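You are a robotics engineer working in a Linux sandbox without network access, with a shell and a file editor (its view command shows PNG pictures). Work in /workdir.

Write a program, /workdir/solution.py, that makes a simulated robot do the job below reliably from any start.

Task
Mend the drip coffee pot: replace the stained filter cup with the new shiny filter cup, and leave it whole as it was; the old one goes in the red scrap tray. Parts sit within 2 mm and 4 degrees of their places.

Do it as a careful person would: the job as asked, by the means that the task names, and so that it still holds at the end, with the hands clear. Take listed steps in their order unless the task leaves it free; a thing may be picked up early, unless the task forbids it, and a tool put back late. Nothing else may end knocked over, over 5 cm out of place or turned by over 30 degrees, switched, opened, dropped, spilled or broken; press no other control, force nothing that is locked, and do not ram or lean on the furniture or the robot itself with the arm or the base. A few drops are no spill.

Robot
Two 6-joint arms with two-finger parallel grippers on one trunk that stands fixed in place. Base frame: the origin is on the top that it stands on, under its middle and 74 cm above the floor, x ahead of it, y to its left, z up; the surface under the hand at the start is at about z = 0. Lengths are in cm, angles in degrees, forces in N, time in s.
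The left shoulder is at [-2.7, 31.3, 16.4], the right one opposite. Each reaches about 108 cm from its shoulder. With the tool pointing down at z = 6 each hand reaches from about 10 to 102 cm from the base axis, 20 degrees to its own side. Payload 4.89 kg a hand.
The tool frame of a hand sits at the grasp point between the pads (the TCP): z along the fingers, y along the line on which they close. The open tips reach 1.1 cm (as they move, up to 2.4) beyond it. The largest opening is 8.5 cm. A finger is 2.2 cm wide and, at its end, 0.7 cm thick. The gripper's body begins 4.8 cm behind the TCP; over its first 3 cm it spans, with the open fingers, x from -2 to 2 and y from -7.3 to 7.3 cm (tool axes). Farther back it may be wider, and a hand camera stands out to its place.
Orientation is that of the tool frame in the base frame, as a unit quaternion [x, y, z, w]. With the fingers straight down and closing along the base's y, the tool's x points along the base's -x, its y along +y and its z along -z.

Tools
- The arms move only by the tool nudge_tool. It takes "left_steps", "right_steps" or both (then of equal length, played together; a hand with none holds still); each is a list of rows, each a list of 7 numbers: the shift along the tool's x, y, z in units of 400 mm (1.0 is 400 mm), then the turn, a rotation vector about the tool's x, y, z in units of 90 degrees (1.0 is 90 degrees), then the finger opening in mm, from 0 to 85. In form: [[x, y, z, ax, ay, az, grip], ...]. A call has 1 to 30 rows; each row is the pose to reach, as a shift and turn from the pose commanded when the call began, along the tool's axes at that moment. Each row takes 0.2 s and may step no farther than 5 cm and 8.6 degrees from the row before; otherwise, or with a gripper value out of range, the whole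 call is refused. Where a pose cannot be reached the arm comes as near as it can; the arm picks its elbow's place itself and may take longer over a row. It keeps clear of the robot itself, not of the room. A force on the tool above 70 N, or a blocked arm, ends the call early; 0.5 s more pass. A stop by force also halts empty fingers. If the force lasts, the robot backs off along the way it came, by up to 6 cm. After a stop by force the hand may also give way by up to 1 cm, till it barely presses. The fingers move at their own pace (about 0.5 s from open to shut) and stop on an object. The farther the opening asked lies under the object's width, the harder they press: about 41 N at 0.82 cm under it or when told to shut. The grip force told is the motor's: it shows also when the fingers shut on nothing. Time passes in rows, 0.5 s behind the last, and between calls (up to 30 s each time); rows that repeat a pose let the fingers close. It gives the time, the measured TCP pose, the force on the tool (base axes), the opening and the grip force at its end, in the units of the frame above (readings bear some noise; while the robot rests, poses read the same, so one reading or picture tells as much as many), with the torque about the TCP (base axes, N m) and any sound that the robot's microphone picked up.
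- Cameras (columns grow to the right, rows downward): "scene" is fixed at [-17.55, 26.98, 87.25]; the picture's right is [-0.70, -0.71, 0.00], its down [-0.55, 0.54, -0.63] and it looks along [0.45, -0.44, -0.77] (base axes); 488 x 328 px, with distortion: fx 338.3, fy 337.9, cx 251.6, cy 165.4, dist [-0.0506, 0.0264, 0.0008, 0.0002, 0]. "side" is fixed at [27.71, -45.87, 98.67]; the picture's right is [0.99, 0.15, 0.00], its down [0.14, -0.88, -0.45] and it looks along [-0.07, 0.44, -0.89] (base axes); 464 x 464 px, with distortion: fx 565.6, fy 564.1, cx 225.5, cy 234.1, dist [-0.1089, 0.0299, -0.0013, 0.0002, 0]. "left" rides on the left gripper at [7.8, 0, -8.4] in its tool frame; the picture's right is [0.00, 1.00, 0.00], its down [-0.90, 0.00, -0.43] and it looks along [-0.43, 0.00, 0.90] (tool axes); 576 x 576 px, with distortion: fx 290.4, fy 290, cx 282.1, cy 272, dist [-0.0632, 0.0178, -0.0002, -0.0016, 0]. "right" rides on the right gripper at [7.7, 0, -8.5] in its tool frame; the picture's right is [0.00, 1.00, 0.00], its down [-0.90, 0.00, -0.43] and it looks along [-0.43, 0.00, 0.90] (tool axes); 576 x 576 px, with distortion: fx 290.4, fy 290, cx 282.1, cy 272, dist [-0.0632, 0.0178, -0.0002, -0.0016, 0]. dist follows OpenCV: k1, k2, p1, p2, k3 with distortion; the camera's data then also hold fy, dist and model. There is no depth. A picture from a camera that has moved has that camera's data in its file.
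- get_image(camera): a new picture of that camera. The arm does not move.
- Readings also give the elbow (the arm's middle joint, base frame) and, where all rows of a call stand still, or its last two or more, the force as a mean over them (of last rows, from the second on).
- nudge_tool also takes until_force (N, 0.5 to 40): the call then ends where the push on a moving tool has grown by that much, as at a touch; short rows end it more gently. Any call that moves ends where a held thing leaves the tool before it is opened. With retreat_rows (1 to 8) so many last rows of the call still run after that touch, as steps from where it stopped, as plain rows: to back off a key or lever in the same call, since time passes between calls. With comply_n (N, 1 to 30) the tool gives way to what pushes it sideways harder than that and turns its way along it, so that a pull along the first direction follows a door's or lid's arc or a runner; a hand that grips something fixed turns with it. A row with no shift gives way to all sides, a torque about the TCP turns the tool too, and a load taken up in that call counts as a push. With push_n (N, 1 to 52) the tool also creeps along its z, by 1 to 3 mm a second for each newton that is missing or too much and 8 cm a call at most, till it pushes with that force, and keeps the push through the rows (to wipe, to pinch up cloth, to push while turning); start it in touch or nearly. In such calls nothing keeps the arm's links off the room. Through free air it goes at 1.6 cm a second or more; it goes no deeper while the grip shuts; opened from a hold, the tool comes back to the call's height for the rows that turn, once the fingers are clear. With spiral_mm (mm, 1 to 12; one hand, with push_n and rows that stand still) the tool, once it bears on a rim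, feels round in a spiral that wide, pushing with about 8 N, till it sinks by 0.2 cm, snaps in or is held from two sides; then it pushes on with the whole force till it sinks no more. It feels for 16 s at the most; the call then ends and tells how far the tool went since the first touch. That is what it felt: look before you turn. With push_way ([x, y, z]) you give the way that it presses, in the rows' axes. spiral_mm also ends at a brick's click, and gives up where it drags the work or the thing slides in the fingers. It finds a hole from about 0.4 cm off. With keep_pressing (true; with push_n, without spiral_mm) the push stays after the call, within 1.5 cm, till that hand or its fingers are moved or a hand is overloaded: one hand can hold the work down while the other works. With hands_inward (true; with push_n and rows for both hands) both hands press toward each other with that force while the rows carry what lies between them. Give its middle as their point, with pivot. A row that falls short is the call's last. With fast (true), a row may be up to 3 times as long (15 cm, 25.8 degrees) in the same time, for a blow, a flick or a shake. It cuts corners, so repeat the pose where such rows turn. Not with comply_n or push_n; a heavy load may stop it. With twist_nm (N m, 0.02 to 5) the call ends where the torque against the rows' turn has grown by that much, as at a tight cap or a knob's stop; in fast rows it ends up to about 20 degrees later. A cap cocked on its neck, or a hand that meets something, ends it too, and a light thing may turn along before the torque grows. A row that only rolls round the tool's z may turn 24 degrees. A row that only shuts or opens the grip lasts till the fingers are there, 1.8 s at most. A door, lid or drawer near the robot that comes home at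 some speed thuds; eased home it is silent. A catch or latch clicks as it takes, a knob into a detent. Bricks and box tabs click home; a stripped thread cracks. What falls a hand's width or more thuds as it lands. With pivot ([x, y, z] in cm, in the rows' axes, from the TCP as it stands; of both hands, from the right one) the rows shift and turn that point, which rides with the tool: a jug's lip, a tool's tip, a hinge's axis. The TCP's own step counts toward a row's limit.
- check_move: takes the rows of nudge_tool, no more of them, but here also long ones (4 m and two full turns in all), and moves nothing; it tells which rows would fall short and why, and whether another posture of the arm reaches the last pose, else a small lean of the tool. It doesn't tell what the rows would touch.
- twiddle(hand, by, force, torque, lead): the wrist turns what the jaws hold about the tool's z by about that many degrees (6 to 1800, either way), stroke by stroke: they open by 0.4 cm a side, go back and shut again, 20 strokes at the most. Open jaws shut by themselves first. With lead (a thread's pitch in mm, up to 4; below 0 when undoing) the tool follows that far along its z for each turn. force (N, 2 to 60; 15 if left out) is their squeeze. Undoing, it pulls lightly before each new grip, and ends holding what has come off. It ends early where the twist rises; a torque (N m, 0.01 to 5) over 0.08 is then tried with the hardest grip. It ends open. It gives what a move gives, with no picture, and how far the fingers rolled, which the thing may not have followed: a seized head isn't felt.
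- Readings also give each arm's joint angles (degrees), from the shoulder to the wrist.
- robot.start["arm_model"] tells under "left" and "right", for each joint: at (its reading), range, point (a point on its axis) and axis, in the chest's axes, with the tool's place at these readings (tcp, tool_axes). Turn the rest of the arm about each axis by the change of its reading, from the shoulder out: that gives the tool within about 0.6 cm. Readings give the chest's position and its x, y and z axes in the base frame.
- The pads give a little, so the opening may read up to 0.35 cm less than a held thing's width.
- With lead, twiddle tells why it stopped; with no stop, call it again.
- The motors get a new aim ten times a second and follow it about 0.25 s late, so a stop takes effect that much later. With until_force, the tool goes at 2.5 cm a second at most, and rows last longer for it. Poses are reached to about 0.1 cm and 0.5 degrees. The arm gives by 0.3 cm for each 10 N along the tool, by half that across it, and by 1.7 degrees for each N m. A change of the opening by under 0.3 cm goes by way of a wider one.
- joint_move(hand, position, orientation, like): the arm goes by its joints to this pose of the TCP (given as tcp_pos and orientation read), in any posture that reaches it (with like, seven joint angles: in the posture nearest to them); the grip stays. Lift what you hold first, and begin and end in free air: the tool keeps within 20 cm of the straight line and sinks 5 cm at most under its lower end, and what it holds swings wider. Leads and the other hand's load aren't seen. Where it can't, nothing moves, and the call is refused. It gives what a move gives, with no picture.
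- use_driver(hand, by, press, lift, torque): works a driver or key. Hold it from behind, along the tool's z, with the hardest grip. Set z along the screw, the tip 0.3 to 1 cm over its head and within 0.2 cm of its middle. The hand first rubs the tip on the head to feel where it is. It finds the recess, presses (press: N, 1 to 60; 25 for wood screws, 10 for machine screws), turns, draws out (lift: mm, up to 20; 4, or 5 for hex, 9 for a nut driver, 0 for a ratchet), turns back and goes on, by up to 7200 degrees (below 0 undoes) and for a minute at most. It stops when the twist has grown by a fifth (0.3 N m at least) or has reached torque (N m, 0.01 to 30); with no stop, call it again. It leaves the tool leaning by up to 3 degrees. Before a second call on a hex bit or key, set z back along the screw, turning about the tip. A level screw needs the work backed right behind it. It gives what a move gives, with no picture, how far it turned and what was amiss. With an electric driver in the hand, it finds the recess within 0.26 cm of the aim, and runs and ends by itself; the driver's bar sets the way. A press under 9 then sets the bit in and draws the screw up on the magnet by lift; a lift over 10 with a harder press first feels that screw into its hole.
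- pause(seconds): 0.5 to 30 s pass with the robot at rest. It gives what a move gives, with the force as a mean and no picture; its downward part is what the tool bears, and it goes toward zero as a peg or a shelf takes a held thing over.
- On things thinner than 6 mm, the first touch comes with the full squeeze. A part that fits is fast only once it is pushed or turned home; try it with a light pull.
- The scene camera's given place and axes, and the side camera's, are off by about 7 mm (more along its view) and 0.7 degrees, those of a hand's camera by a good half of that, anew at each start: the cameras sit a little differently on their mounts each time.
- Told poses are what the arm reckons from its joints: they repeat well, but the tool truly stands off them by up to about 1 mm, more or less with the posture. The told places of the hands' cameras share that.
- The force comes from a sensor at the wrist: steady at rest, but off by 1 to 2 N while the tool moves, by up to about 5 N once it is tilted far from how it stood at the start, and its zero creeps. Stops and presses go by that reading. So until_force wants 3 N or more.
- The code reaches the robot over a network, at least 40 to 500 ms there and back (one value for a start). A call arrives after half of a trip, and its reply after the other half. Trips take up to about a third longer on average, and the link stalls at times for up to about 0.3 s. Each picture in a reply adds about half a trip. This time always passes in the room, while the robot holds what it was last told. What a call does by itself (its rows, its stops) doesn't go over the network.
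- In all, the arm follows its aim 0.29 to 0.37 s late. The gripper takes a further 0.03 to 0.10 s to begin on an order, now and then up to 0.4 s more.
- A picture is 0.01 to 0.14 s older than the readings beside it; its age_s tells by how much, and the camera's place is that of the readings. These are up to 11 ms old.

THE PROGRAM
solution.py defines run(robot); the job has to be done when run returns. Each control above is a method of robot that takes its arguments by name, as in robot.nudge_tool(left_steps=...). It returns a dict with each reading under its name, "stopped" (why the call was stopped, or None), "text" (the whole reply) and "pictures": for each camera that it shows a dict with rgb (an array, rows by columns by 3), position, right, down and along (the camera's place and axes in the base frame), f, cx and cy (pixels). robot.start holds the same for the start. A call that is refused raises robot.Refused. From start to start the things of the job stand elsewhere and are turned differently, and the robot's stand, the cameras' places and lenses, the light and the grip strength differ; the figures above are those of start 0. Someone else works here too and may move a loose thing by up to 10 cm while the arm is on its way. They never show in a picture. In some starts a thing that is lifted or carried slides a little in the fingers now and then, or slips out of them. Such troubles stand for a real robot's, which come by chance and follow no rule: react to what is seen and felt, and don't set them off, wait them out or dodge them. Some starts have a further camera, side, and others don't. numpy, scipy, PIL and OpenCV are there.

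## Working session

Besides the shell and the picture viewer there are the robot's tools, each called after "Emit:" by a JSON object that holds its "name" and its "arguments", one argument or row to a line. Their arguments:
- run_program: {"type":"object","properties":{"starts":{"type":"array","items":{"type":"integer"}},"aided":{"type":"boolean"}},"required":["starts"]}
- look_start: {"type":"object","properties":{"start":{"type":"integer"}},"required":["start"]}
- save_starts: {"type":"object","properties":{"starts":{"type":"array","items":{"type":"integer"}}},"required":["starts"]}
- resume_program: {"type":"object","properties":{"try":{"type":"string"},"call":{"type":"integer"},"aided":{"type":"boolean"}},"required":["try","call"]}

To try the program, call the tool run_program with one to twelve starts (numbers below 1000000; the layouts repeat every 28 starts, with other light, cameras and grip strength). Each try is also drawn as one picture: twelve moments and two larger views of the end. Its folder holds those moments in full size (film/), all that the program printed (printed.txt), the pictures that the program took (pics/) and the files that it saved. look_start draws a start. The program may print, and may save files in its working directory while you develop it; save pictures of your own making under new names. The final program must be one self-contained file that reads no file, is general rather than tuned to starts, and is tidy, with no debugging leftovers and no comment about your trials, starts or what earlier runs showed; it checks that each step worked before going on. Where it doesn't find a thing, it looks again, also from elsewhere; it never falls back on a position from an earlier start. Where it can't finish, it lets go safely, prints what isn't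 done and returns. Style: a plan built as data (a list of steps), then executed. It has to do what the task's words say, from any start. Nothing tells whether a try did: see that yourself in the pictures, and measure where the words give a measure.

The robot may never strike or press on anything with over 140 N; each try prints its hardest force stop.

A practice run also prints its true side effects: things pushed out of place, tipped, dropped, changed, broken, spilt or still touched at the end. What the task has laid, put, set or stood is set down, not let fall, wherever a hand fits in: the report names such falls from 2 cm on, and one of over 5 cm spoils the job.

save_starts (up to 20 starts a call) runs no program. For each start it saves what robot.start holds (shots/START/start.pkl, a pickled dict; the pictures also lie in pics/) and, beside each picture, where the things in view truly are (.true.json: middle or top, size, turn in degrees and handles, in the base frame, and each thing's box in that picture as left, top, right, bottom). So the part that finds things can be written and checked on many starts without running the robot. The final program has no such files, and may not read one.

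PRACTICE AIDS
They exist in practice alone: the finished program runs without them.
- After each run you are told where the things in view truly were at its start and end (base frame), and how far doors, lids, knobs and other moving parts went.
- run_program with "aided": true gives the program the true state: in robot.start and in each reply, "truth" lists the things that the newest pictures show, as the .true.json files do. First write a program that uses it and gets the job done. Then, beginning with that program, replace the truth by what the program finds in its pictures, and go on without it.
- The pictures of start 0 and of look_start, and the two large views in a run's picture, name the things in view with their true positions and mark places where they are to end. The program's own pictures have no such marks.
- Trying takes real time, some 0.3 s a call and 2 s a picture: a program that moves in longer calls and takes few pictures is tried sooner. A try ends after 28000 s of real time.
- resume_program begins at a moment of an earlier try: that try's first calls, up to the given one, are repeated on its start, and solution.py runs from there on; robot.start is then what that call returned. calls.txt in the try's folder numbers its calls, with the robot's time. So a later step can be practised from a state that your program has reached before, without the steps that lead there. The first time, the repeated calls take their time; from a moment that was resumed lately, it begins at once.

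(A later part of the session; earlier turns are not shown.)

View /workdir/pics/leaf.png

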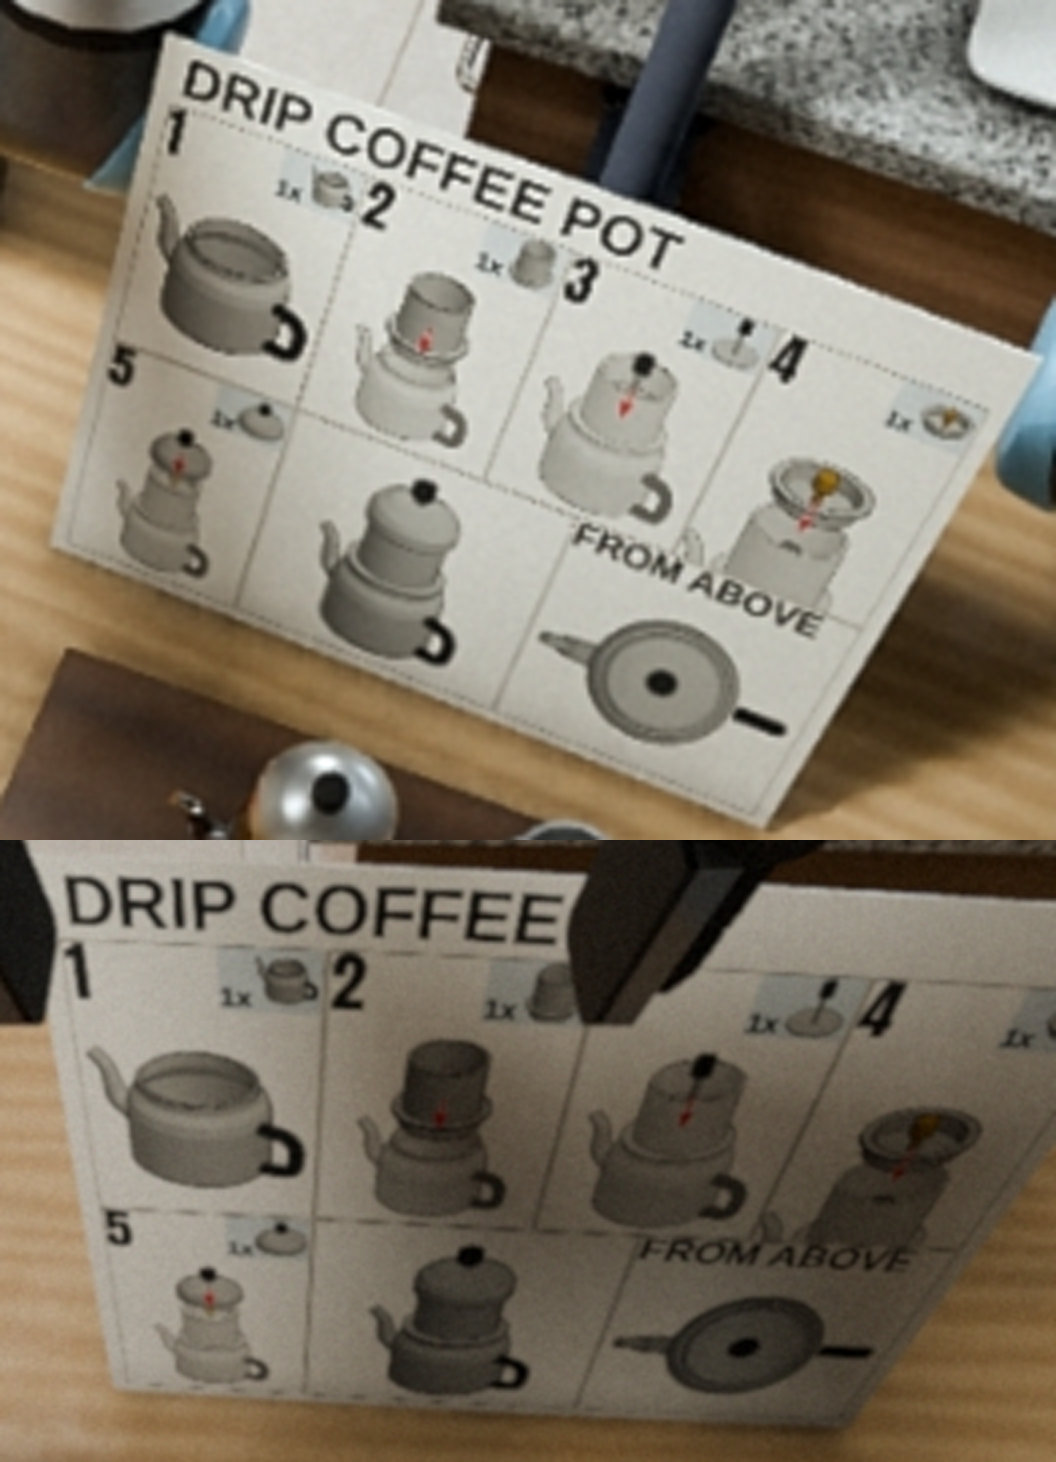

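```bash
mkdir -p /workdir/dev; cd /workdir; cat > dev/base.py <<'E'
import math, pickle, time
import numpy as np, cv2
from scipy.spatial.transform import Rotation as Rot

DOWN = Rot.from_quat([0, 1, 0, 0])
def down(yaw, lean=0.0):
    return Rot.from_euler('z', yaw, degrees=True) * DOWN * Rot.from_euler('y', lean, degrees=True)

class Arm:
    def __init__(s, robot, side):
        s.robot, s.side = robot, side
        s.r = robot.start
        s.grip = min(85.0, s.r[side + '_opening'] * 10)
        s.sync()
    def sync(s):
        s.p, s.R = s.pos(), s.rot()
    def pos(s): return np.array(s.r[s.side + '_tcp_pos'], float)
    def rot(s): return Rot.from_quat(s.r[s.side + '_orientation'])
    def force(s): return np.array(s.r[s.side + '_contact_force'], float)
    def opening(s): return s.r[s.side + '_opening']
    def play(s, poses, **kw):
        rows = []
        for p, R, g in poses:
            d = s.R.inv().apply(p - s.p) / 40
            w = (s.R.inv() * R).as_rotvec(degrees=True) / 90
            rows.append([*map(float, d), *map(float, w), float(g)])
        s.r = s.robot.nudge_tool(**{s.side + '_steps': rows}, **kw)
        s.p, s.R, s.grip = poses[-1]
        if s.r['stopped']:
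            print('STOPPED', s.r['stopped']); s.sync()
        return s.r
    def move(s, p=None, R=None, g=None, step=4.0, turn=8.0, hold=1, **kw):
        p = s.p if p is None else np.array(p, float)
        R = s.R if R is None else R
        g = s.grip if g is None else g
        w = (s.R.inv() * R).as_rotvec(degrees=True)
        n = max(1, math.ceil(np.linalg.norm(p - s.p) / step), math.ceil(np.linalg.norm(w) / turn))
        poses = [(s.p + (p - s.p) * k / n, s.R * Rot.from_rotvec(w * k / n, degrees=True), g) for k in range(1, n + 1)]
        poses += [poses[-1]] * hold
        while poses:
            s.play(poses[:30], **kw); poses = poses[30:]
            if s.r['stopped']: break
        print('move', s.side, 't=%.1f' % s.r['time'], np.round(p, 2), 'err', np.round(s.pos() - p, 2), np.round((s.rot() * R.inv()).as_rotvec(degrees=True), 2), 'F', s.force(), 'op', s.opening(), s.r[s.side + '_grasp_force'], s.r[s.side + '_joint angles'], list(s.r.get('pictures', {})))
        return s.r
    def shot(s, name):
        r = s.robot.get_image(camera=s.side)
        pickle.dump(r, open(name + '.pkl', 'wb'))
        return r
def truth(r, name):
    for t in r.get('truth', []):
        if t['name'] == name: return t
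E
cat > dev/e1.py <<'E'
def run(robot):
    print(type(robot.start['truth']), robot.start['truth'][:2])
    L, Rr = Arm(robot, 'left'), Arm(robot, 'right')
    pot = np.array(truth(robot.start, 'drip pot lid')['centre'])
    cup = np.array(truth(robot.start, 'shiny filter cup')['centre'])
    r = Rr.move([35, -65, 38], down(-30))
    print(r['text'])
    Rr.move([15, -80, 38], down(-70))
    L.move([pot[0], pot[1], 36], down(0))
    r = L.shot('a0'); print(r.keys(), r['text'])
    L.move([pot[0], pot[1], 22], down(0)); L.shot('a1')
    L.move([pot[0], pot[1], 22], down(-90)); L.shot('a2')
    L.move([pot[0], pot[1], 22], down(-180)); L.shot('a3')
    L.move([pot[0], pot[1], 22], down(-90))
    L.move([pot[0], pot[1]+14, 24], down(-90, -25)); L.shot('a4')
    L.move([pot[0], pot[1]+18, 14], down(-90, -45)); L.shot('a5')
    L.move([pot[0], pot[1]+14, 26], down(-90, 0))
    L.move([cup[0], cup[1], 26], down(0)); L.shot('a6')
    L.move([cup[0], cup[1], 22], down(0)); L.shot('a7')
    robot.get_image(camera='side')
E
cat dev/base.py dev/e1.py > solution.py
```

```text
(no output)
```

Emit:
{"name": "run_program", "arguments": {
  "starts": [0],
  "aided": true
}}

```text
start 0: the program ran to its end; ended at 29 s after 21 calls; force stops 0; side effects: none; picture: runs/003_start0/film.png
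truly, at the start (base frame, cm): drip pot middle [21.8, -11.5, 4.2], turned -92.0 degrees; shiny filter cup middle [24.4, -23.8, 4.2], turned 178.0 degrees; drip pot lid middle [21.8, -11.4, 14.5], turned -92.0 degrees; stained filter cup middle [21.8, -11.4, 9.4], turned -92.0 degrees; scrap top [25.9, 14.2, 0.4], turned -91.0 degrees; drip coffee pot leaflet middle [44.9, -12.4, 13.3], turned -93.0 degrees; kitchen scale middle [78.0, -40.0, 16.9], turned 0.0 degrees; dial middle [75.0, -14.0, 20.8], turned to 0.0 degrees (shut 0.0, open 355.0); coffee board middle [21.8, -11.4, 0.4], turned -92.0 degrees; red scrap tray middle [25.9, 14.2, 1.4], turned -91.0 degrees; kitchen timer middle [75.0, -14.0, 17.7], turned 0.0 degrees
truly, at the end (base frame, cm): drip pot middle [21.8, -11.5, 4.2], turned -92.0 degrees; shiny filter cup middle [24.4, -23.8, 4.2], turned 178.0 degrees; drip pot lid middle [21.8, -11.4, 14.5], turned -92.0 degrees; stained filter cup middle [21.8, -11.4, 9.4], turned -92.0 degrees; scrap top [25.9, 14.2, 0.4], turned -91.0 degrees; coffee board middle [21.8, -11.4, 0.4], turned -92.0 degrees; drip coffee pot leaflet middle [44.9, -12.4, 13.3], turned -93.0 degrees; red scrap tray middle [25.9, 14.2, 1.4], turned -91.0 degrees
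truly, parts that move: dial turns from 0 (shut) to 355 (open) degrees: 0 at the start, 0 to 0 on the way, 0 at the end
 [0.0, 1.0, 0.0, 0.002]
left_contact_force: [-0.3, -0.1, 0.3]
left_torque: [0.01, -0.02, 0.02]
left_opening: 8.52
left_grasp_force: 0.1
left_joint angles: [39.0, 5.2, 0.0, 80.1, 85.4, 90.1, 39.0]
left_elbow: [8.5, 39.01, 58.7]
right_tcp_pos: [34.95, -64.98, 37.93]
right_orientation: [0.26, 0.965, 0.001, 0.0]
right_contact_force: [-0.3, -0.2, -0.3]
right_torque: [0.02, -0.02, -0.01]
right_opening: 8.52
right_grasp_force: 0.1
right_joint angles: [-59.7, -19.7, 0.0, 101.3, 81.5, 89.9, -29.6]
right_elbow: [-0.6, -29.29, 56.4]
right joints allow a turn about the tool's z of: [200.0, -140.0]
chest position: [-0.0, -0.01, 16.41]
chest axes: [[1.0, -0.0001, 0.0], [0.0001, 1.0, 0.0], [0.0, 0.0, 1.0]]
move right t=4.4 [ 15. -80.  38.] err [-0.07  0.05  0.  ] [-0.23 -0.12 -0.05] F [-0.2 -0.4  0.1] op 8.52 0.2 [-96.9, -16.9, 0.0, 99.4, 82.7, 89.9, -26.9] []
move left t=6.3 [ 21.8 -11.4  36. ] err [-0.04 -0.01 -0.01] [ 0.   -0.23  0.  ] F [0.  0.6 0.6] op 8.52 0.0 [59.7, 6.5, 0.0, 81.2, 87.9, 90.1, 59.7] []
dict_keys(['stopped', 'text', 'taken', 'truth', 'pictures']) taken
move left t=8.2 [ 21.8 -11.4  22. ] err [-0.05 -0.01  0.02] [-0.11 -0.11  0.  ] F [0.  0.2 0.5] op 8.52 0.0 [59.7, 9.1, 0.0, 99.0, 108.2, 90.1, 59.7] []
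move left t=11.6 [ 21.8 -11.4  22. ] err [-0.07 -0.01 -0.02] [-0.16 -0.   -0.16] F [ 0.2 -0.2  0.5] op 8.52 0.0 [59.6, 9.1, 0.0, 99.0, 108.2, 90.0, -30.4] []
move left t=15.0 [ 21.8 -11.4  22. ] err [-0.09 -0.02  0.  ] [ 0.23 -0.11 -0.23] F [-0.2  0.1  0.5] op 8.52 0.1 [59.7, 9.2, 0.0, 98.8, 107.9, 90.1, -120.5] []
move left t=18.5 [ 21.8 -11.4  22. ] err [-0.05 -0.05  0.  ] [-0.16 -0.   -0.16] F [-0.1  0.2  0.2] op 8.52 0.1 [59.6, 9.2, 0.0, 99.0, 108.2, 89.9, -30.5] []
move left t=20.2 [21.8  2.6 24. ] err [-0.06  0.04 -0.02] [-0.32 -0.12  0.19] F [-0.1 -0.1  0.5] op 8.52 0.0 [37.7, -23.0, 0.0, 131.5, 124.8, 70.3, -49.4] []
move left t=21.8 [21.8  6.6 14. ] err [-0.02  0.01 -0.01] [ 0.1  -0.03 -0.07] F [-0.1  0.1  0.5] op 8.52 0.1 [15.6, -26.6, 0.0, 157.9, 146.3, 47.1, -68.7] []
move left t=24.1 [21.8  2.6 26. ] err [-0.04  0.03  0.02] [-0.16 -0.   -0.16] F [-0.4  0.7  0.6] op 8.52 0.0 [49.7, -11.1, 0.0, 112.8, 101.7, 89.9, -40.5] []
move left t=27.0 [ 24.4 -23.8  26. ] err [-0.4   3.66 -0.02] [  0.11  -0.11 -12.74] F [-0.3  0.3  0.6] op 8.52 0.1 [62.0, 20.1, 0.0, 78.9, 99.0, 90.2, 49.2] []
move left t=28.2 [ 24.4 -23.8  22. ] err [-0.45  3.7  -0.01] [  0.11  -0.11 -12.74] F [-0.6  0.2  0.5] op 8.52 0.0 [62.0, 21.1, 0.0, 83.5, 104.6, 90.1, 49.1] []
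```

```bash
cd /workdir; ls runs/003_start0 runs/003_start0/*/; cat runs/003_start0/calls.txt; head -c 2500 runs/003_start0/printed.txt
```

```text
runs/003_start0:
a0.pkl
a1.pkl
a2.pkl
a3.pkl
a4.pkl
a5.pkl
a6.pkl
a7.pkl
calls.txt
film
film.png
pics
printed.txt
solution.py

runs/003_start0/film/:
00_0s.png
01_0s.png
02_6s.png
03_6s.png
04_12s.png
05_12s.png
06_18s.png
07_18s.png
08_24s.png
09_24s.png
10_29s.png
11_29s.png

runs/003_start0/pics/:
000_left.json
000_left.png
000_right.json
000_right.png
000_scene.json
000_scene.png
000_side.json
000_side.png
005_left.json
005_left.png
007_left.json
007_left.png
010_left.json
010_left.png
012_left.json
012_left.png
016_left.json
016_left.png
018_left.json
018_left.png
022_left.json
022_left.png
024_left.json
024_left.png
025_side.json
025_side.png
1 2.1 s nudge_tool
2 4.4 s nudge_tool
3 6.3 s nudge_tool
4 6.4 s get_image
5 8.2 s nudge_tool
6 8.2 s get_image
7 11.6 s nudge_tool
8 11.7 s get_image
9 15.0 s nudge_tool
10 15.1 s get_image
11 18.5 s nudge_tool
12 20.2 s nudge_tool
13 20.3 s get_image
14 21.8 s nudge_tool
15 21.9 s get_image
16 24.1 s nudge_tool
17 27.0 s nudge_tool
18 27.1 s get_image
19 28.2 s nudge_tool
20 28.3 s get_image
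21 28.5 s get_image
<class 'list'> [{'name': 'drip pot', 'centre': [21.8, -11.5, 4.2], 'size': [15.4, 8.6, 6.8], 'yaw': -92.0, 'tilt': 0, 'foot_top_z': [0.8, 7.6]}, {'name': 'shiny filter cup', 'centre': [24.4, -23.8, 4.2], 'size': [7.6, 7.6, 6.8], 'yaw': 178.0, 'tilt': 0, 'foot_top_z': [0.8, 7.6]}]
move right t=2.1 [ 35. -65.  38.] err [-0.05  0.02 -0.07] [ 0.11 -0.03 -0.16] F [-0.3 -0.2 -0.3] op 8.52 0.1 [-59.7, -19.7, 0.0, 101.3, 81.5, 89.9, -29.6] []
time: 2.1
left_tcp_pos: [38.76, -1.71, 37.8]
left_orientation: [0.0, 1.0, 0.0, 0.002]
left_contact_force: [-0.3, -0.1, 0.3]
left_torque: [0.01, -0.02, 0.02]
left_opening: 8.52
left_grasp_force: 0.1
left_joint angles: [39.0, 5.2, 0.0, 80.1, 85.4, 90.1, 39.0]
left_elbow: [8.5, 39.01, 58.7]
right_tcp_pos: [34.95, -64.98, 37.93]
right_orientation: [0.26, 0.965, 0.001, 0.0]
right_contact_force: [-0.3, -0.2, -0.3]
right_torque: [0.02, -0.02, -0.01]
right_opening: 8.52
right_grasp_force: 0.1
right_joint angles: [-59.7, -19.7, 0.0, 101.3, 81.5, 89.9, -29.6]
right_elbow: [-0.6, -29.29, 56.4]
right joints allow a turn about the tool's z of: [200.0, -140.0]
chest position: [-0.0, -0.01, 16.41]
chest axes: [[1.0, -0.0001, 0.0], [0.0001, 1.0, 0.0], [0.0, 0.0, 1.0]]
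move right t=4.4 [ 15. -80.  38.] err [-0.07  0.05  0.  ] [-0.23 -0.12 -0.05] F [-0.2 -0.4  0.1] op 8.52 0.2 [-96.9, -16.9, 0.0, 99.4, 82.7, 89.9, -26.9] []
move left t=6.3 [ 21.8 -11.4  36. ] err [-0.04 -0.01 -0.01] [ 0.   -0.23  0.  ] F [0.  0.6 0.6] op 8.52 0.0 [59.7, 6.5, 0.0, 81.2, 87.9, 90.1, 59.7] []
dict_keys(['stopped', 'text', 'taken', 'truth', 'pictures']) taken
move left t=8.2 [ 21.8 -11.4  22. ] err [-0.05 -0.01  0.02] [-0.11 -0.11  0.  ] F [0.  0.2 0.5] op 8.52 0.0 [59.7, 9.1, 0.0, 99.0, 108.2, 90.1, 59.7] []
move left t=11.6 [ 21.8 -11.4  22. ] err [-0.07 -0.01 -0.02] [-0.16 -0.   -0.16] F [ 0.2 -0.2  0.5] op 8.52 0.0 [59.6, 9.1, 0.0, 99.0, 108.2, 90.0, -30.4] []
move left t=15.0 [ 21.8 -11.4  22. ] err [-0.09 -0.02  0.  ] [ 0.23 -0.11 -0.23] F [-0.2  0.1  0.5] op 8.52 0.1 [59.7, 9.2, 0.0, 98.8, 107.9, 90.1, -120.5] []
move left t=18.5 [ 21.8 -11.4  22. ] err [-0.05 -0.05  0.  ] [-0.16 -0.   -0.16] F [-0.1  0.2  0.2] op 8.52 0.1 [59.6, 9.2, 0.0, 99.0, 108.2, 89.9, -30.5] []
move left t=20.2 [21.8  2.6 24. ] err [-0.06  0.04 -0.02] [-0.32 -0.12  0.19] F [-0.1 -0.1  0.5] op 8.52 0.0 [37.7, -23.0, 0.0, 131.5, 124.8, 70.3, -49.4] []
move left t=21.8 [21.8  6.6 14. ] err [-0.02  0.01 -0.01] [ 0.1  -0.03 -0.07] F [-0.1  0.1  0.5] op 8.52 0.1 [15.6, -26.6, 0.0, 157.9, 1
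```

View /workdir/runs/003_start0/film.png

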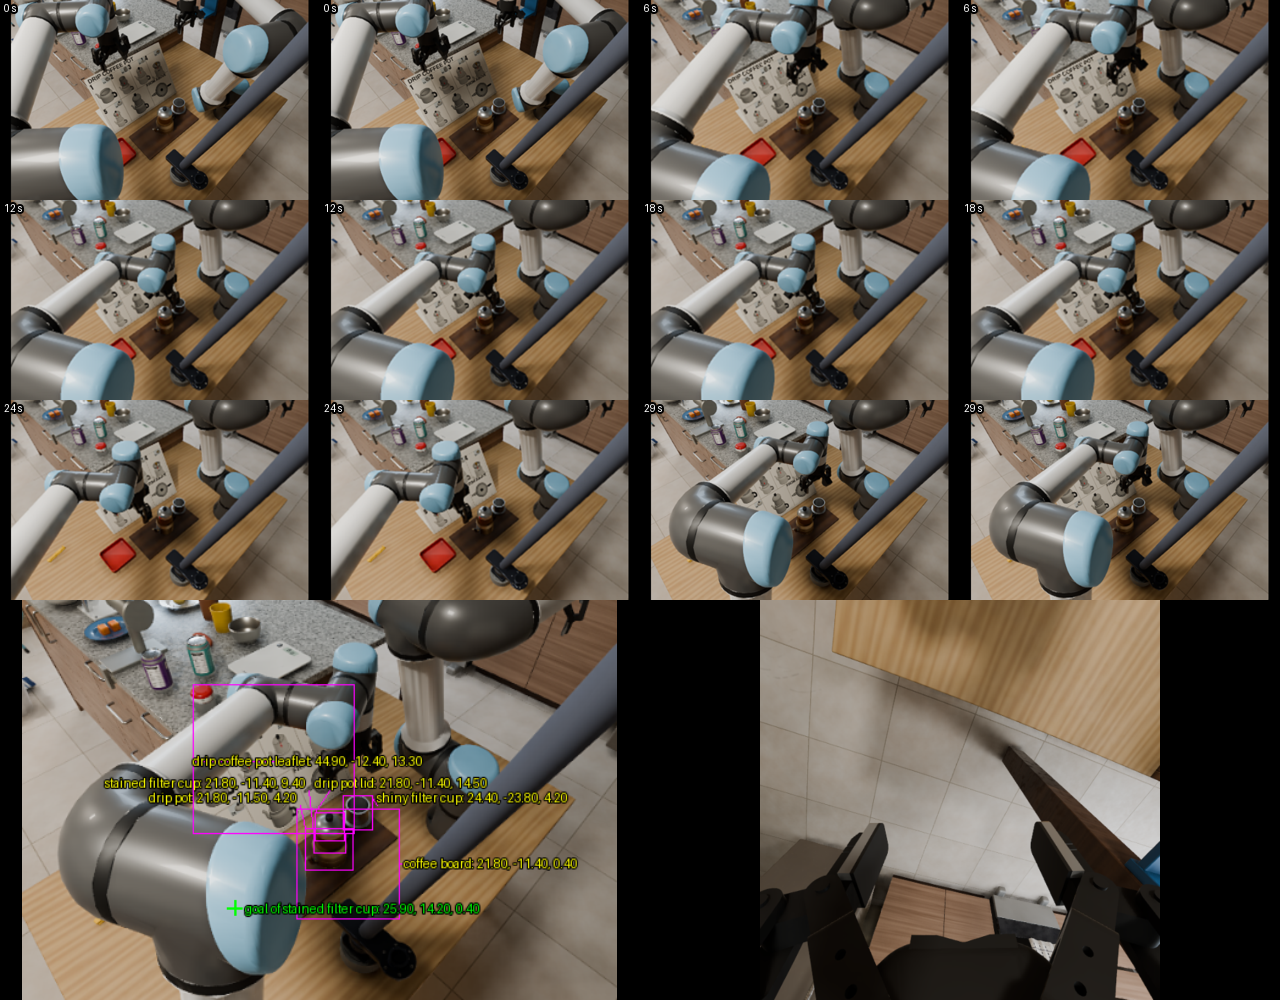

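```bash
cd /workdir; cat > dev/tile.py <<'E'
import sys,cv2,numpy as np
out,cols,size=sys.argv[1],int(sys.argv[2]),int(sys.argv[3])
ims=[]
for f in sys.argv[4:]:
    im=cv2.imread(f); h,w=im.shape[:2]; s=size/max(h,w)
    im=cv2.resize(im,(round(w*s),round(h*s)),interpolation=cv2.INTER_AREA if s<1 else cv2.INTER_CUBIC)
    im=cv2.copyMakeBorder(im,0,size-im.shape[0],0,size-im.shape[1],0)
    cv2.putText(im,f.split('/')[-1][:-4],(5,16),0,0.5,(0,255,255),1)
    ims.append(im)
while len(ims)%cols: ims.append(np.zeros_like(ims[0]))
cv2.imwrite(out,np.vstack([np.hstack(ims[i:i+cols]) for i in range(0,len(ims),cols)]))
E
P=runs/003_start0/pics; python3 dev/tile.py pics/t.png 3 576 $P/005_left.png $P/007_left.png $P/010_left.png $P/012_left.png $P/016_left.png $P/018_left.png $P/022_left.png $P/024_left.png $P/025_side.png
```

```text
(no output)
```

View /workdir/pics/t.png

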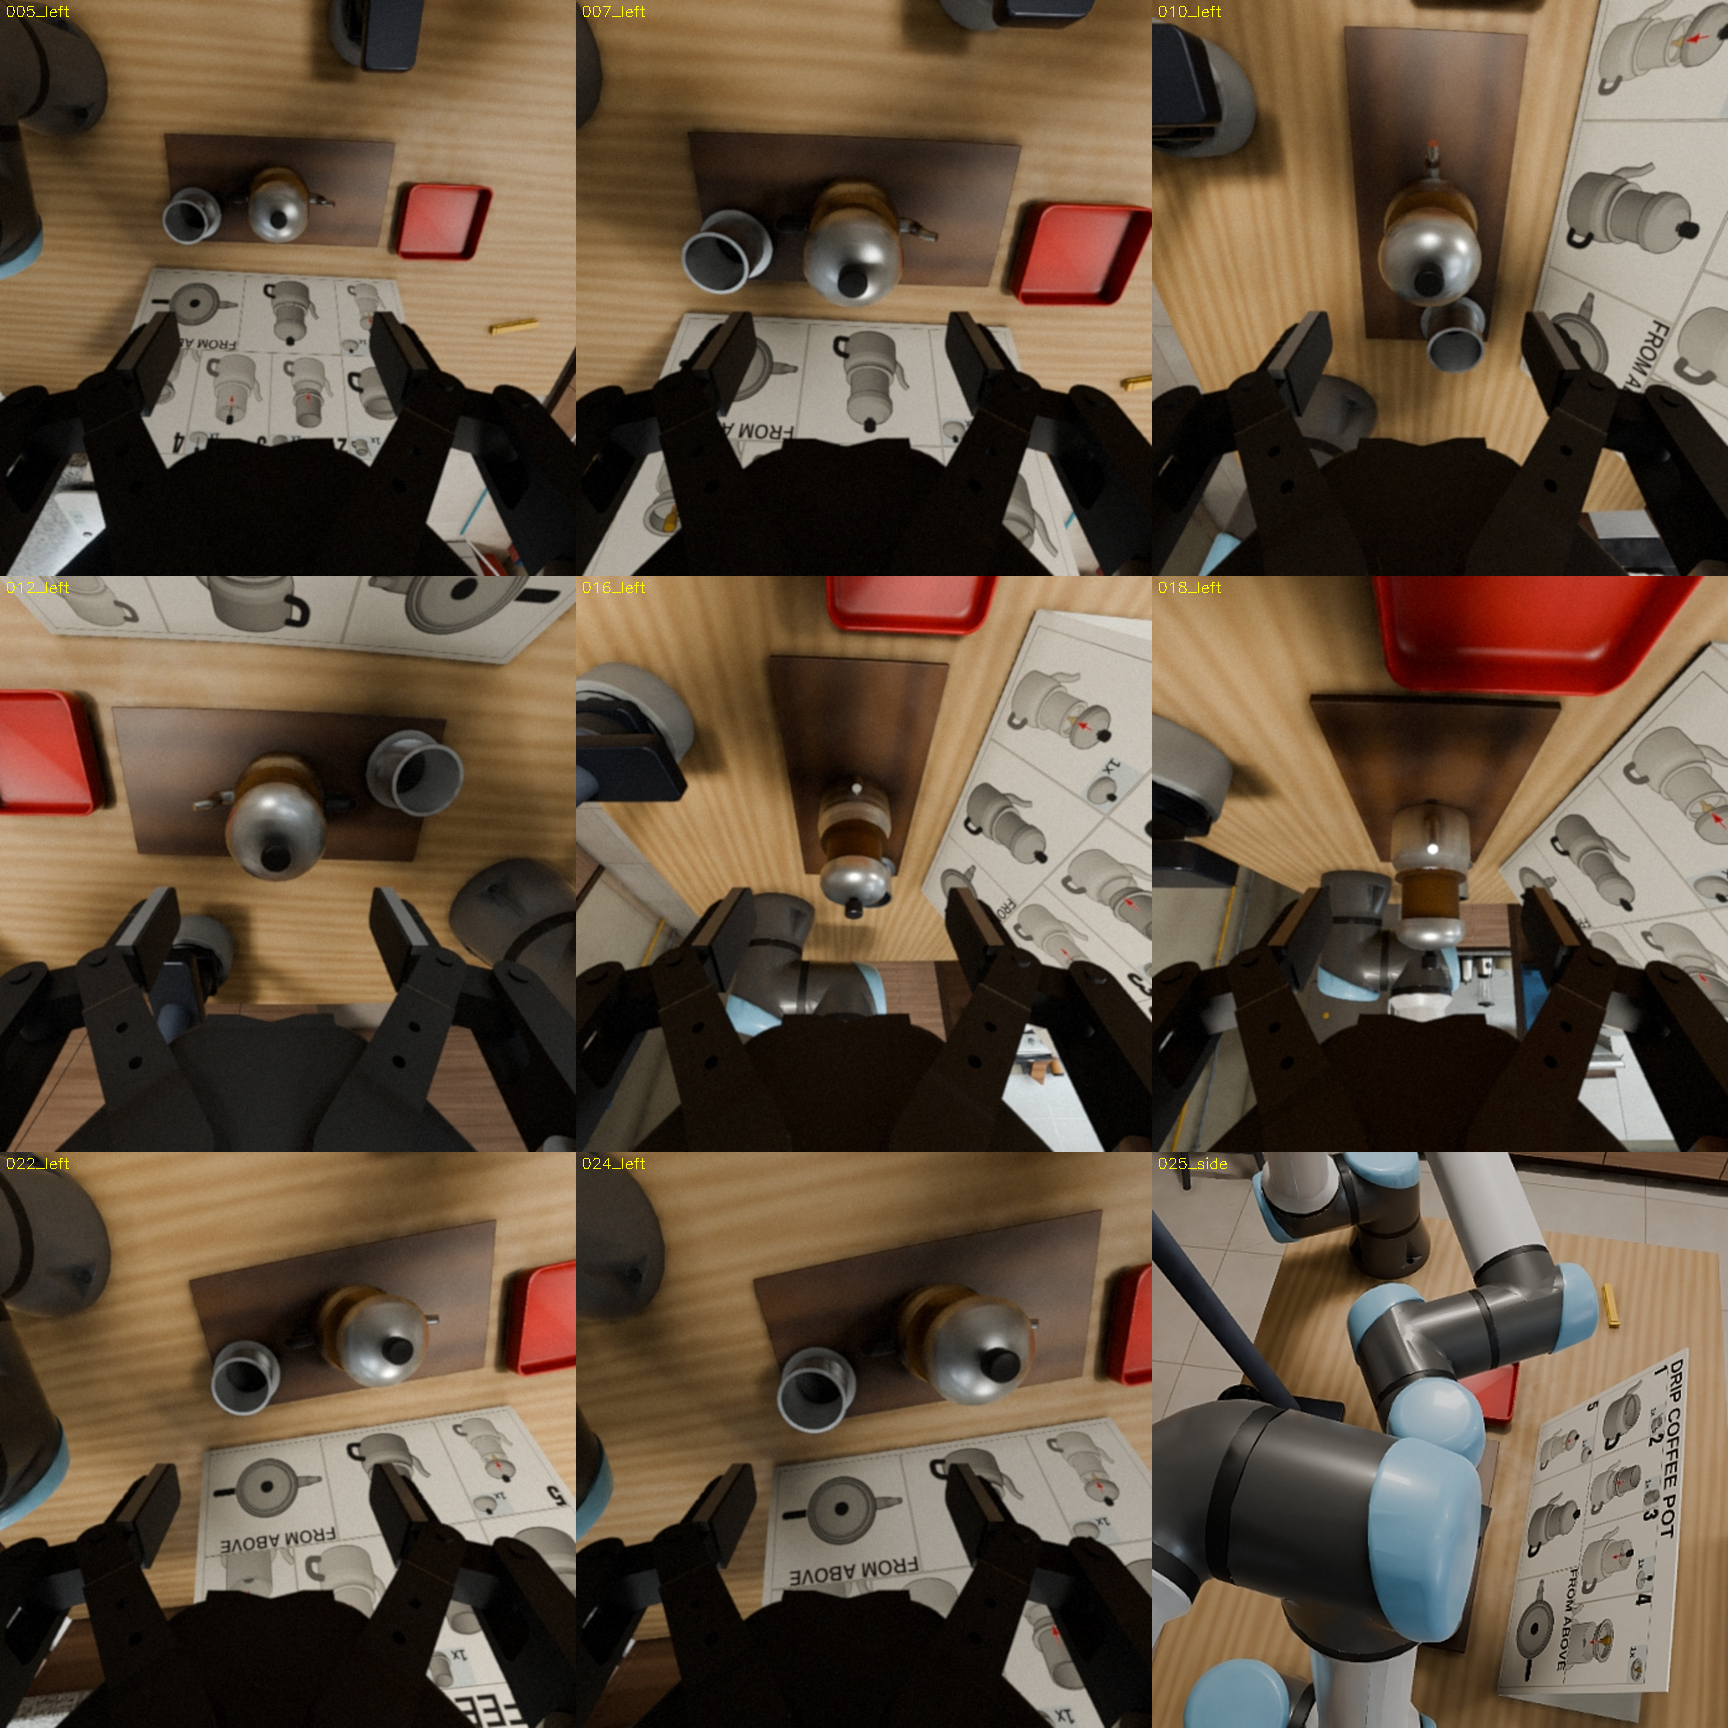

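```bash
cd /workdir; python3 -c "
import cv2,numpy as np
P='runs/003_start0/pics/'
def c(f,x,y,r,rot=False):
    im=cv2.imread(P+f)[y-r:y+r,x-r:x+r]
    if rot: im=im[::-1,::-1]
    im=(255*(im/255.)**0.7).astype('uint8')
    return cv2.resize(im,(600,600),interpolation=cv2.INTER_CUBIC)
cv2.imwrite('pics/t.png',np.vstack([np.hstack([c('018_left.png',280,315,95,1),c('016_left.png',280,275,80,1),c('012_left.png',277,240,90)]),np.hstack([c('012_left.png',412,200,60),c('024_left.png',240,240,55),c('007_left.png',152,250,60)])]))
"
```

```text
(no output)
```

View /workdir/pics/t.png

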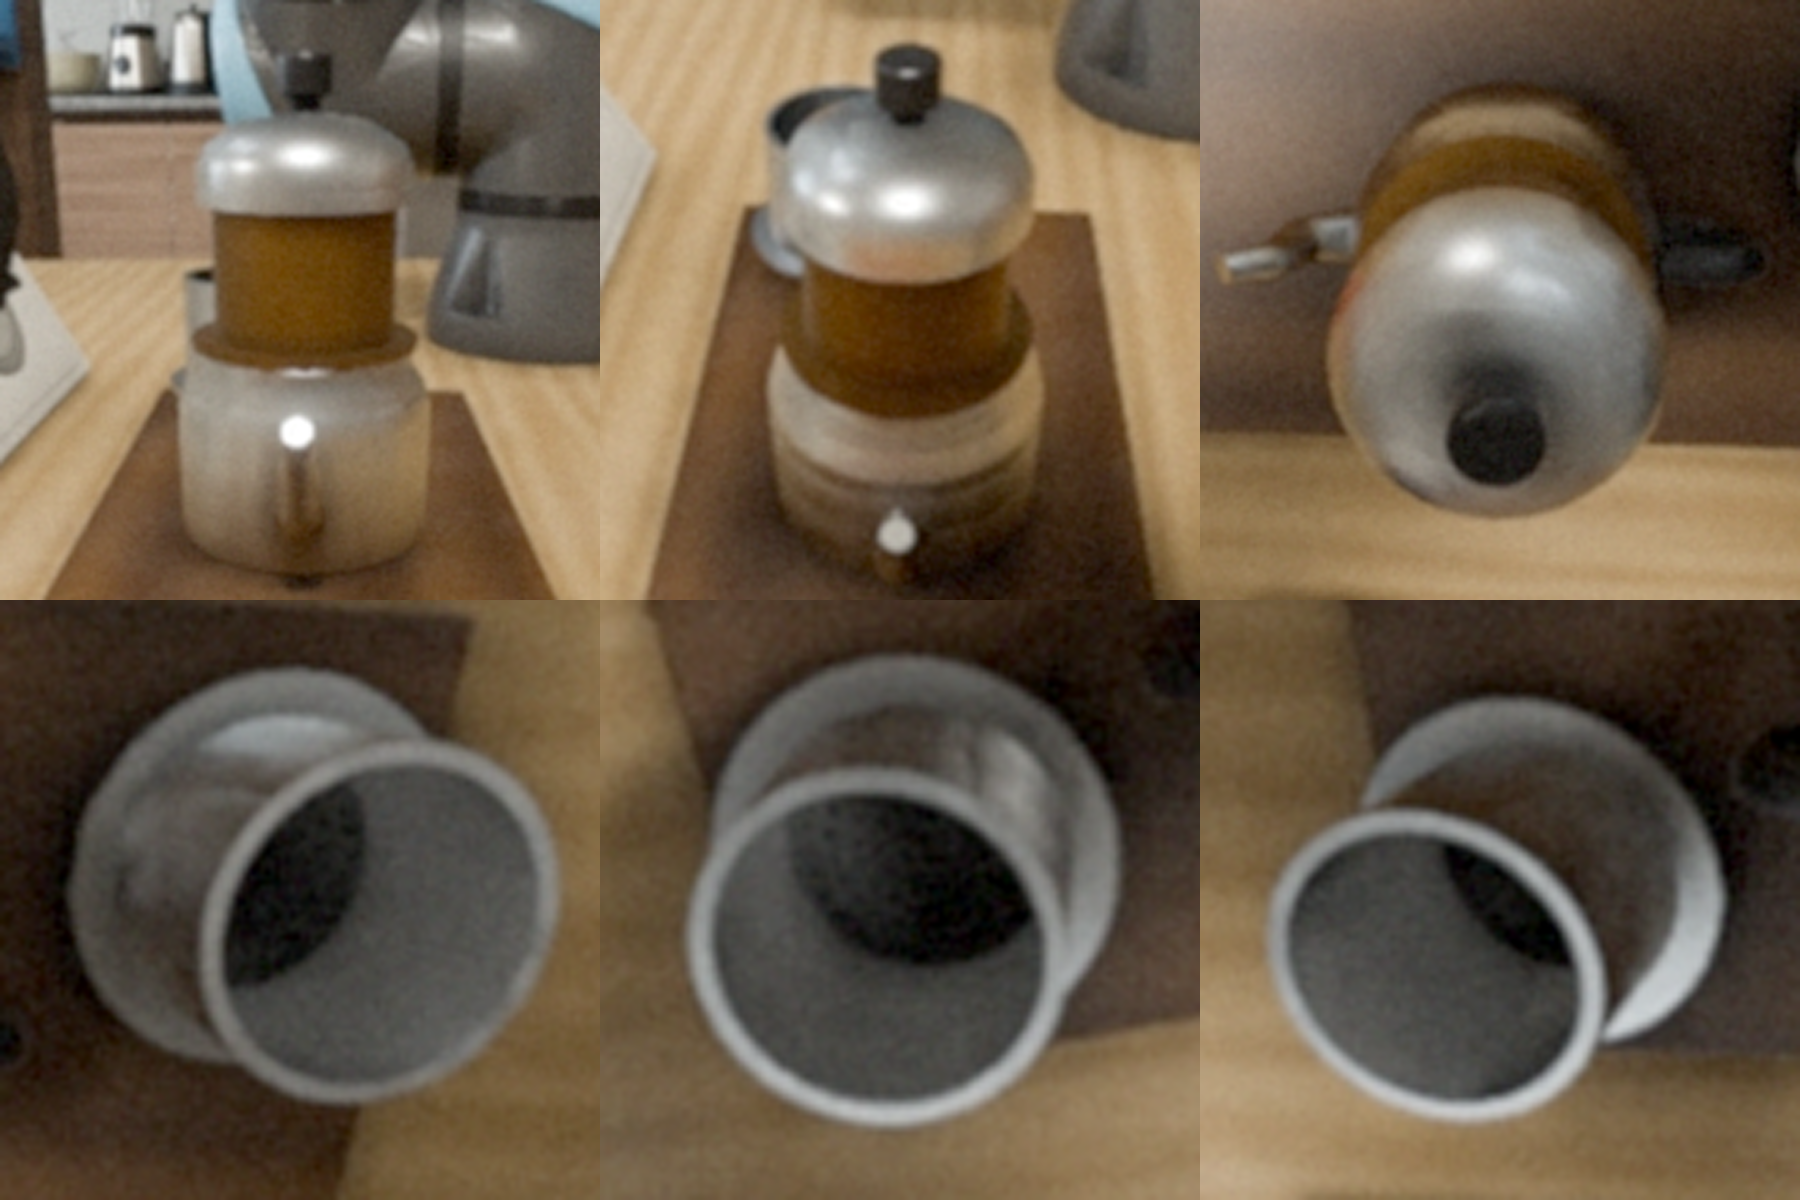

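```bash
cd /workdir; cat > dev/e2.py <<'E'
def show(r):
    for t in r.get('truth', []):
        if not any(k in t['name'] for k in ('leaflet','scale','dial','timer','board','scrap')): print('   T', {k:v for k,v in t.items() if k!='box'})
def run(robot):
    L, Rr = Arm(robot, 'left'), Arm(robot, 'right')
    pot = np.array(truth(robot.start, 'drip pot lid')['centre']); pot[2]=0
    cup = np.array(truth(robot.start, 'shiny filter cup')['centre']); cup[2]=0
    Z=np.array([0,0,1.])
    Rr.move([35, -65, 40], down(-30))
    Rr.move([15, -80, 40], down(-70))
    Rr.move([-15, -75, 40], down(-110))
    L.move(pot+36*Z, down(0), g=45)
    for yaw in (0,-45,-90,-180,45):
        for z in (26,10):
            p=cup+z*Z; R=down(yaw)
            row=[*(L.R.inv().apply(p-L.p)/40), *((L.R.inv()*R).as_rotvec(degrees=True)/90), 85]
            c=robot.check_move(left_steps=[list(map(float,row))]); print(yaw,z,{k:v for k,v in c.items()})
    L.move(pot+22*Z)
    L.move(pot+17.7*Z, step=1.5); show(L.shot('b0'))
    L.move(g=0,hold=3); show(L.shot('b1'))
    L.move(pot+19*Z, step=0.5); show(L.shot('b2'))
    L.move(pot+24*Z, step=1.5); show(L.shot('b3'))
    q=pot+[3,13,0]
    L.move(q+24*Z)
    L.move(q+7.5*Z)
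    r=L.move(q+5.5*Z,step=0.2,until_force=4); print(r['text']); show(L.shot('b4'))
    L.move(g=45,hold=3)
    L.move(q+24*Z,g=85); show(L.shot('b5'))
    L.move(pot+20*Z); show(L.shot('b6'))
    L.move(pot+[5,0,19]); show(L.shot('b7'))
    L.move(pot+[0,0,19],down(-90)); show(L.shot('b8'))
    L.move(pot+[0,5,17],down(-90,-25)); show(L.shot('b9'))
    L.move(pot+[0,0,22],down(0))
E
cat dev/base.py dev/e2.py > solution.py
```

```text
(no output)
```

Emit:
{"name": "run_program", "arguments": {
  "starts": [0],
  "aided": true
}}

```text
start 0: the program ran to its end; ended at 40 s after 39 calls; force stops 0; side effects: none; picture: runs/004_start0/film.png
truly, at the start (base frame, cm): drip pot middle [21.8, -11.5, 4.2], turned -92.0 degrees; shiny filter cup middle [24.4, -23.8, 4.2], turned 178.0 degrees; drip pot lid middle [21.8, -11.4, 14.5], turned -92.0 degrees; stained filter cup middle [21.8, -11.4, 9.4], turned -92.0 degrees; scrap top [25.9, 14.2, 0.4], turned -91.0 degrees; drip coffee pot leaflet middle [44.9, -12.4, 13.3], turned -93.0 degrees; kitchen scale middle [78.0, -40.0, 16.9], turned 0.0 degrees; dial middle [75.0, -14.0, 20.8], turned to 0.0 degrees (shut 0.0, open 355.0); coffee board middle [21.8, -11.4, 0.4], turned -92.0 degrees; red scrap tray middle [25.9, 14.2, 1.4], turned -91.0 degrees; kitchen timer middle [75.0, -14.0, 17.7], turned 0.0 degrees
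truly, at the end (base frame, cm): drip pot middle [21.8, -11.5, 4.2], turned -92.0 degrees; shiny filter cup middle [24.4, -23.8, 4.2], turned 178.0 degrees; water spreader dish middle [21.8, -11.4, 12.9], turned -92.0 degrees; drip pot lid middle [24.8, 1.6, 3.1], turned -92.0 degrees; stained filter cup middle [21.8, -11.4, 9.4], turned -92.0 degrees; scrap top [25.9, 14.2, 0.4], turned -91.0 degrees; coffee board middle [21.8, -11.4, 0.4], turned -92.0 degrees; drip coffee pot leaflet middle [44.9, -12.4, 13.3], turned -93.0 degrees; red scrap tray middle [25.9, 14.2, 1.4], turned -91.0 degrees
truly, parts that move: dial turns from 0 (shut) to 355 (open) degrees: 0 at the start, 0 to 0 on the way, 0 at the end; bag clip jaw turns from 0 (shut) to 110 (open) degrees: -0 at the start, -0 to -0 on the way, -0 at the end
ze': [15.4, 8.6, 6.8], 'yaw': -92.0, 'tilt': 0, 'foot_top_z': [0.8, 7.6]}
   T {'name': 'shiny filter cup', 'centre': [24.4, -23.8, 4.2], 'size': [7.6, 7.6, 6.8], 'yaw': 178.0, 'tilt': 0, 'foot_top_z': [0.8, 7.6]}
   T {'name': 'water spreader dish', 'centre': [21.8, -11.4, 12.9], 'size': [6.2, 6.2, 2.6], 'yaw': -92.0, 'tilt': 0, 'foot_top_z': [11.6, 14.2]}
   T {'name': 'drip pot lid', 'centre': [24.8, 1.6, 3.1], 'size': [7.0, 7.0, 4.5], 'yaw': -92.0, 'tilt': 0, 'foot_top_z': [0.8, 5.3]}
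   T {'name': 'stained filter cup', 'centre': [21.8, -11.4, 9.4], 'size': [7.6, 7.6, 6.8], 'yaw': -92.0, 'tilt': 0, 'foot_top_z': [6.0, 12.8]}
move left t=35.1 [ 21.8 -11.4  19. ] err [-0.04  0.05  0.04] [-0.08 -0.24 -0.16] F [-0.1  0.1  0.9] op 8.52 0.0 [59.7, 10.4, 0.0, 102.0, 112.7, 90.2, -30.4] []
   T {'name': 'drip pot', 'centre': [21.8, -11.5, 4.2], 'size': [15.4, 8.6, 6.8], 'yaw': -92.0, 'tilt': 0, 'foot_top_z': [0.8, 7.6]}
   T {'name': 'shiny filter cup', 'centre': [24.4, -23.8, 4.2], 'size': [7.6, 7.6, 6.8], 'yaw': 178.0, 'tilt': 0, 'foot_top_z': [0.8, 7.6]}
   T {'name': 'water spreader dish', 'centre': [21.8, -11.4, 12.9], 'size': [6.2, 6.2, 2.6], 'yaw': -92.0, 'tilt': 0, 'foot_top_z': [11.6, 14.2]}
   T {'name': 'drip pot lid', 'centre': [24.8, 1.6, 3.1], 'size': [7.0, 7.0, 4.5], 'yaw': -92.0, 'tilt': 0, 'foot_top_z': [0.8, 5.3]}
   T {'name': 'stained filter cup', 'centre': [21.8, -11.4, 9.4], 'size': [7.6, 7.6, 6.8], 'yaw': -92.0, 'tilt': 0, 'foot_top_z': [6.0, 12.8]}
move left t=36.9 [21.8 -6.4 17. ] err [-0.03  0.06  0.04] [-0.24  0.08 -0.02] F [-0.1 -0.2  0.4] op 8.52 0.0 [48.4, -2.8, 0.0, 129.1, 145.7, 73.5, -38.8] []
   T {'name': 'drip pot', 'centre': [21.8, -11.5, 4.2], 'size': [15.4, 8.6, 6.8], 'yaw': -92.0, 'tilt': 0, 'foot_top_z': [0.8, 7.6]}
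   T {'name': 'shiny filter cup', 'centre': [24.4, -23.8, 4.2], 'size': [7.6, 7.6, 6.8], 'yaw': 178.0, 'tilt': 0, 'foot_top_z': [0.8, 7.6]}
   T {'name': 'water spreader dish', 'centre': [21.8, -11.4, 12.9], 'size': [6.2, 6.2, 2.6], 'yaw': -92.0, 'tilt': 0, 'foot_top_z': [11.6, 14.2]}
   T {'name': 'drip pot lid', 'centre': [24.8, 1.6, 3.1], 'size': [7.0, 7.0, 4.5], 'yaw': -92.0, 'tilt': 0, 'foot_top_z': [0.8, 5.3]}
   T {'name': 'stained filter cup', 'centre': [21.8, -11.4, 9.4], 'size': [7.6, 7.6, 6.8], 'yaw': -92.0, 'tilt': 0, 'foot_top_z': [6.0, 12.8]}
move left t=40.4 [ 21.8 -11.4  22. ] err [0.   0.08 0.05] [ 0.    0.   -0.11] F [ 0.   0.5 -0.1] op 8.52 0.2 [59.5, 9.1, 0.0, 98.9, 108.0, 90.0, 59.5] []
```

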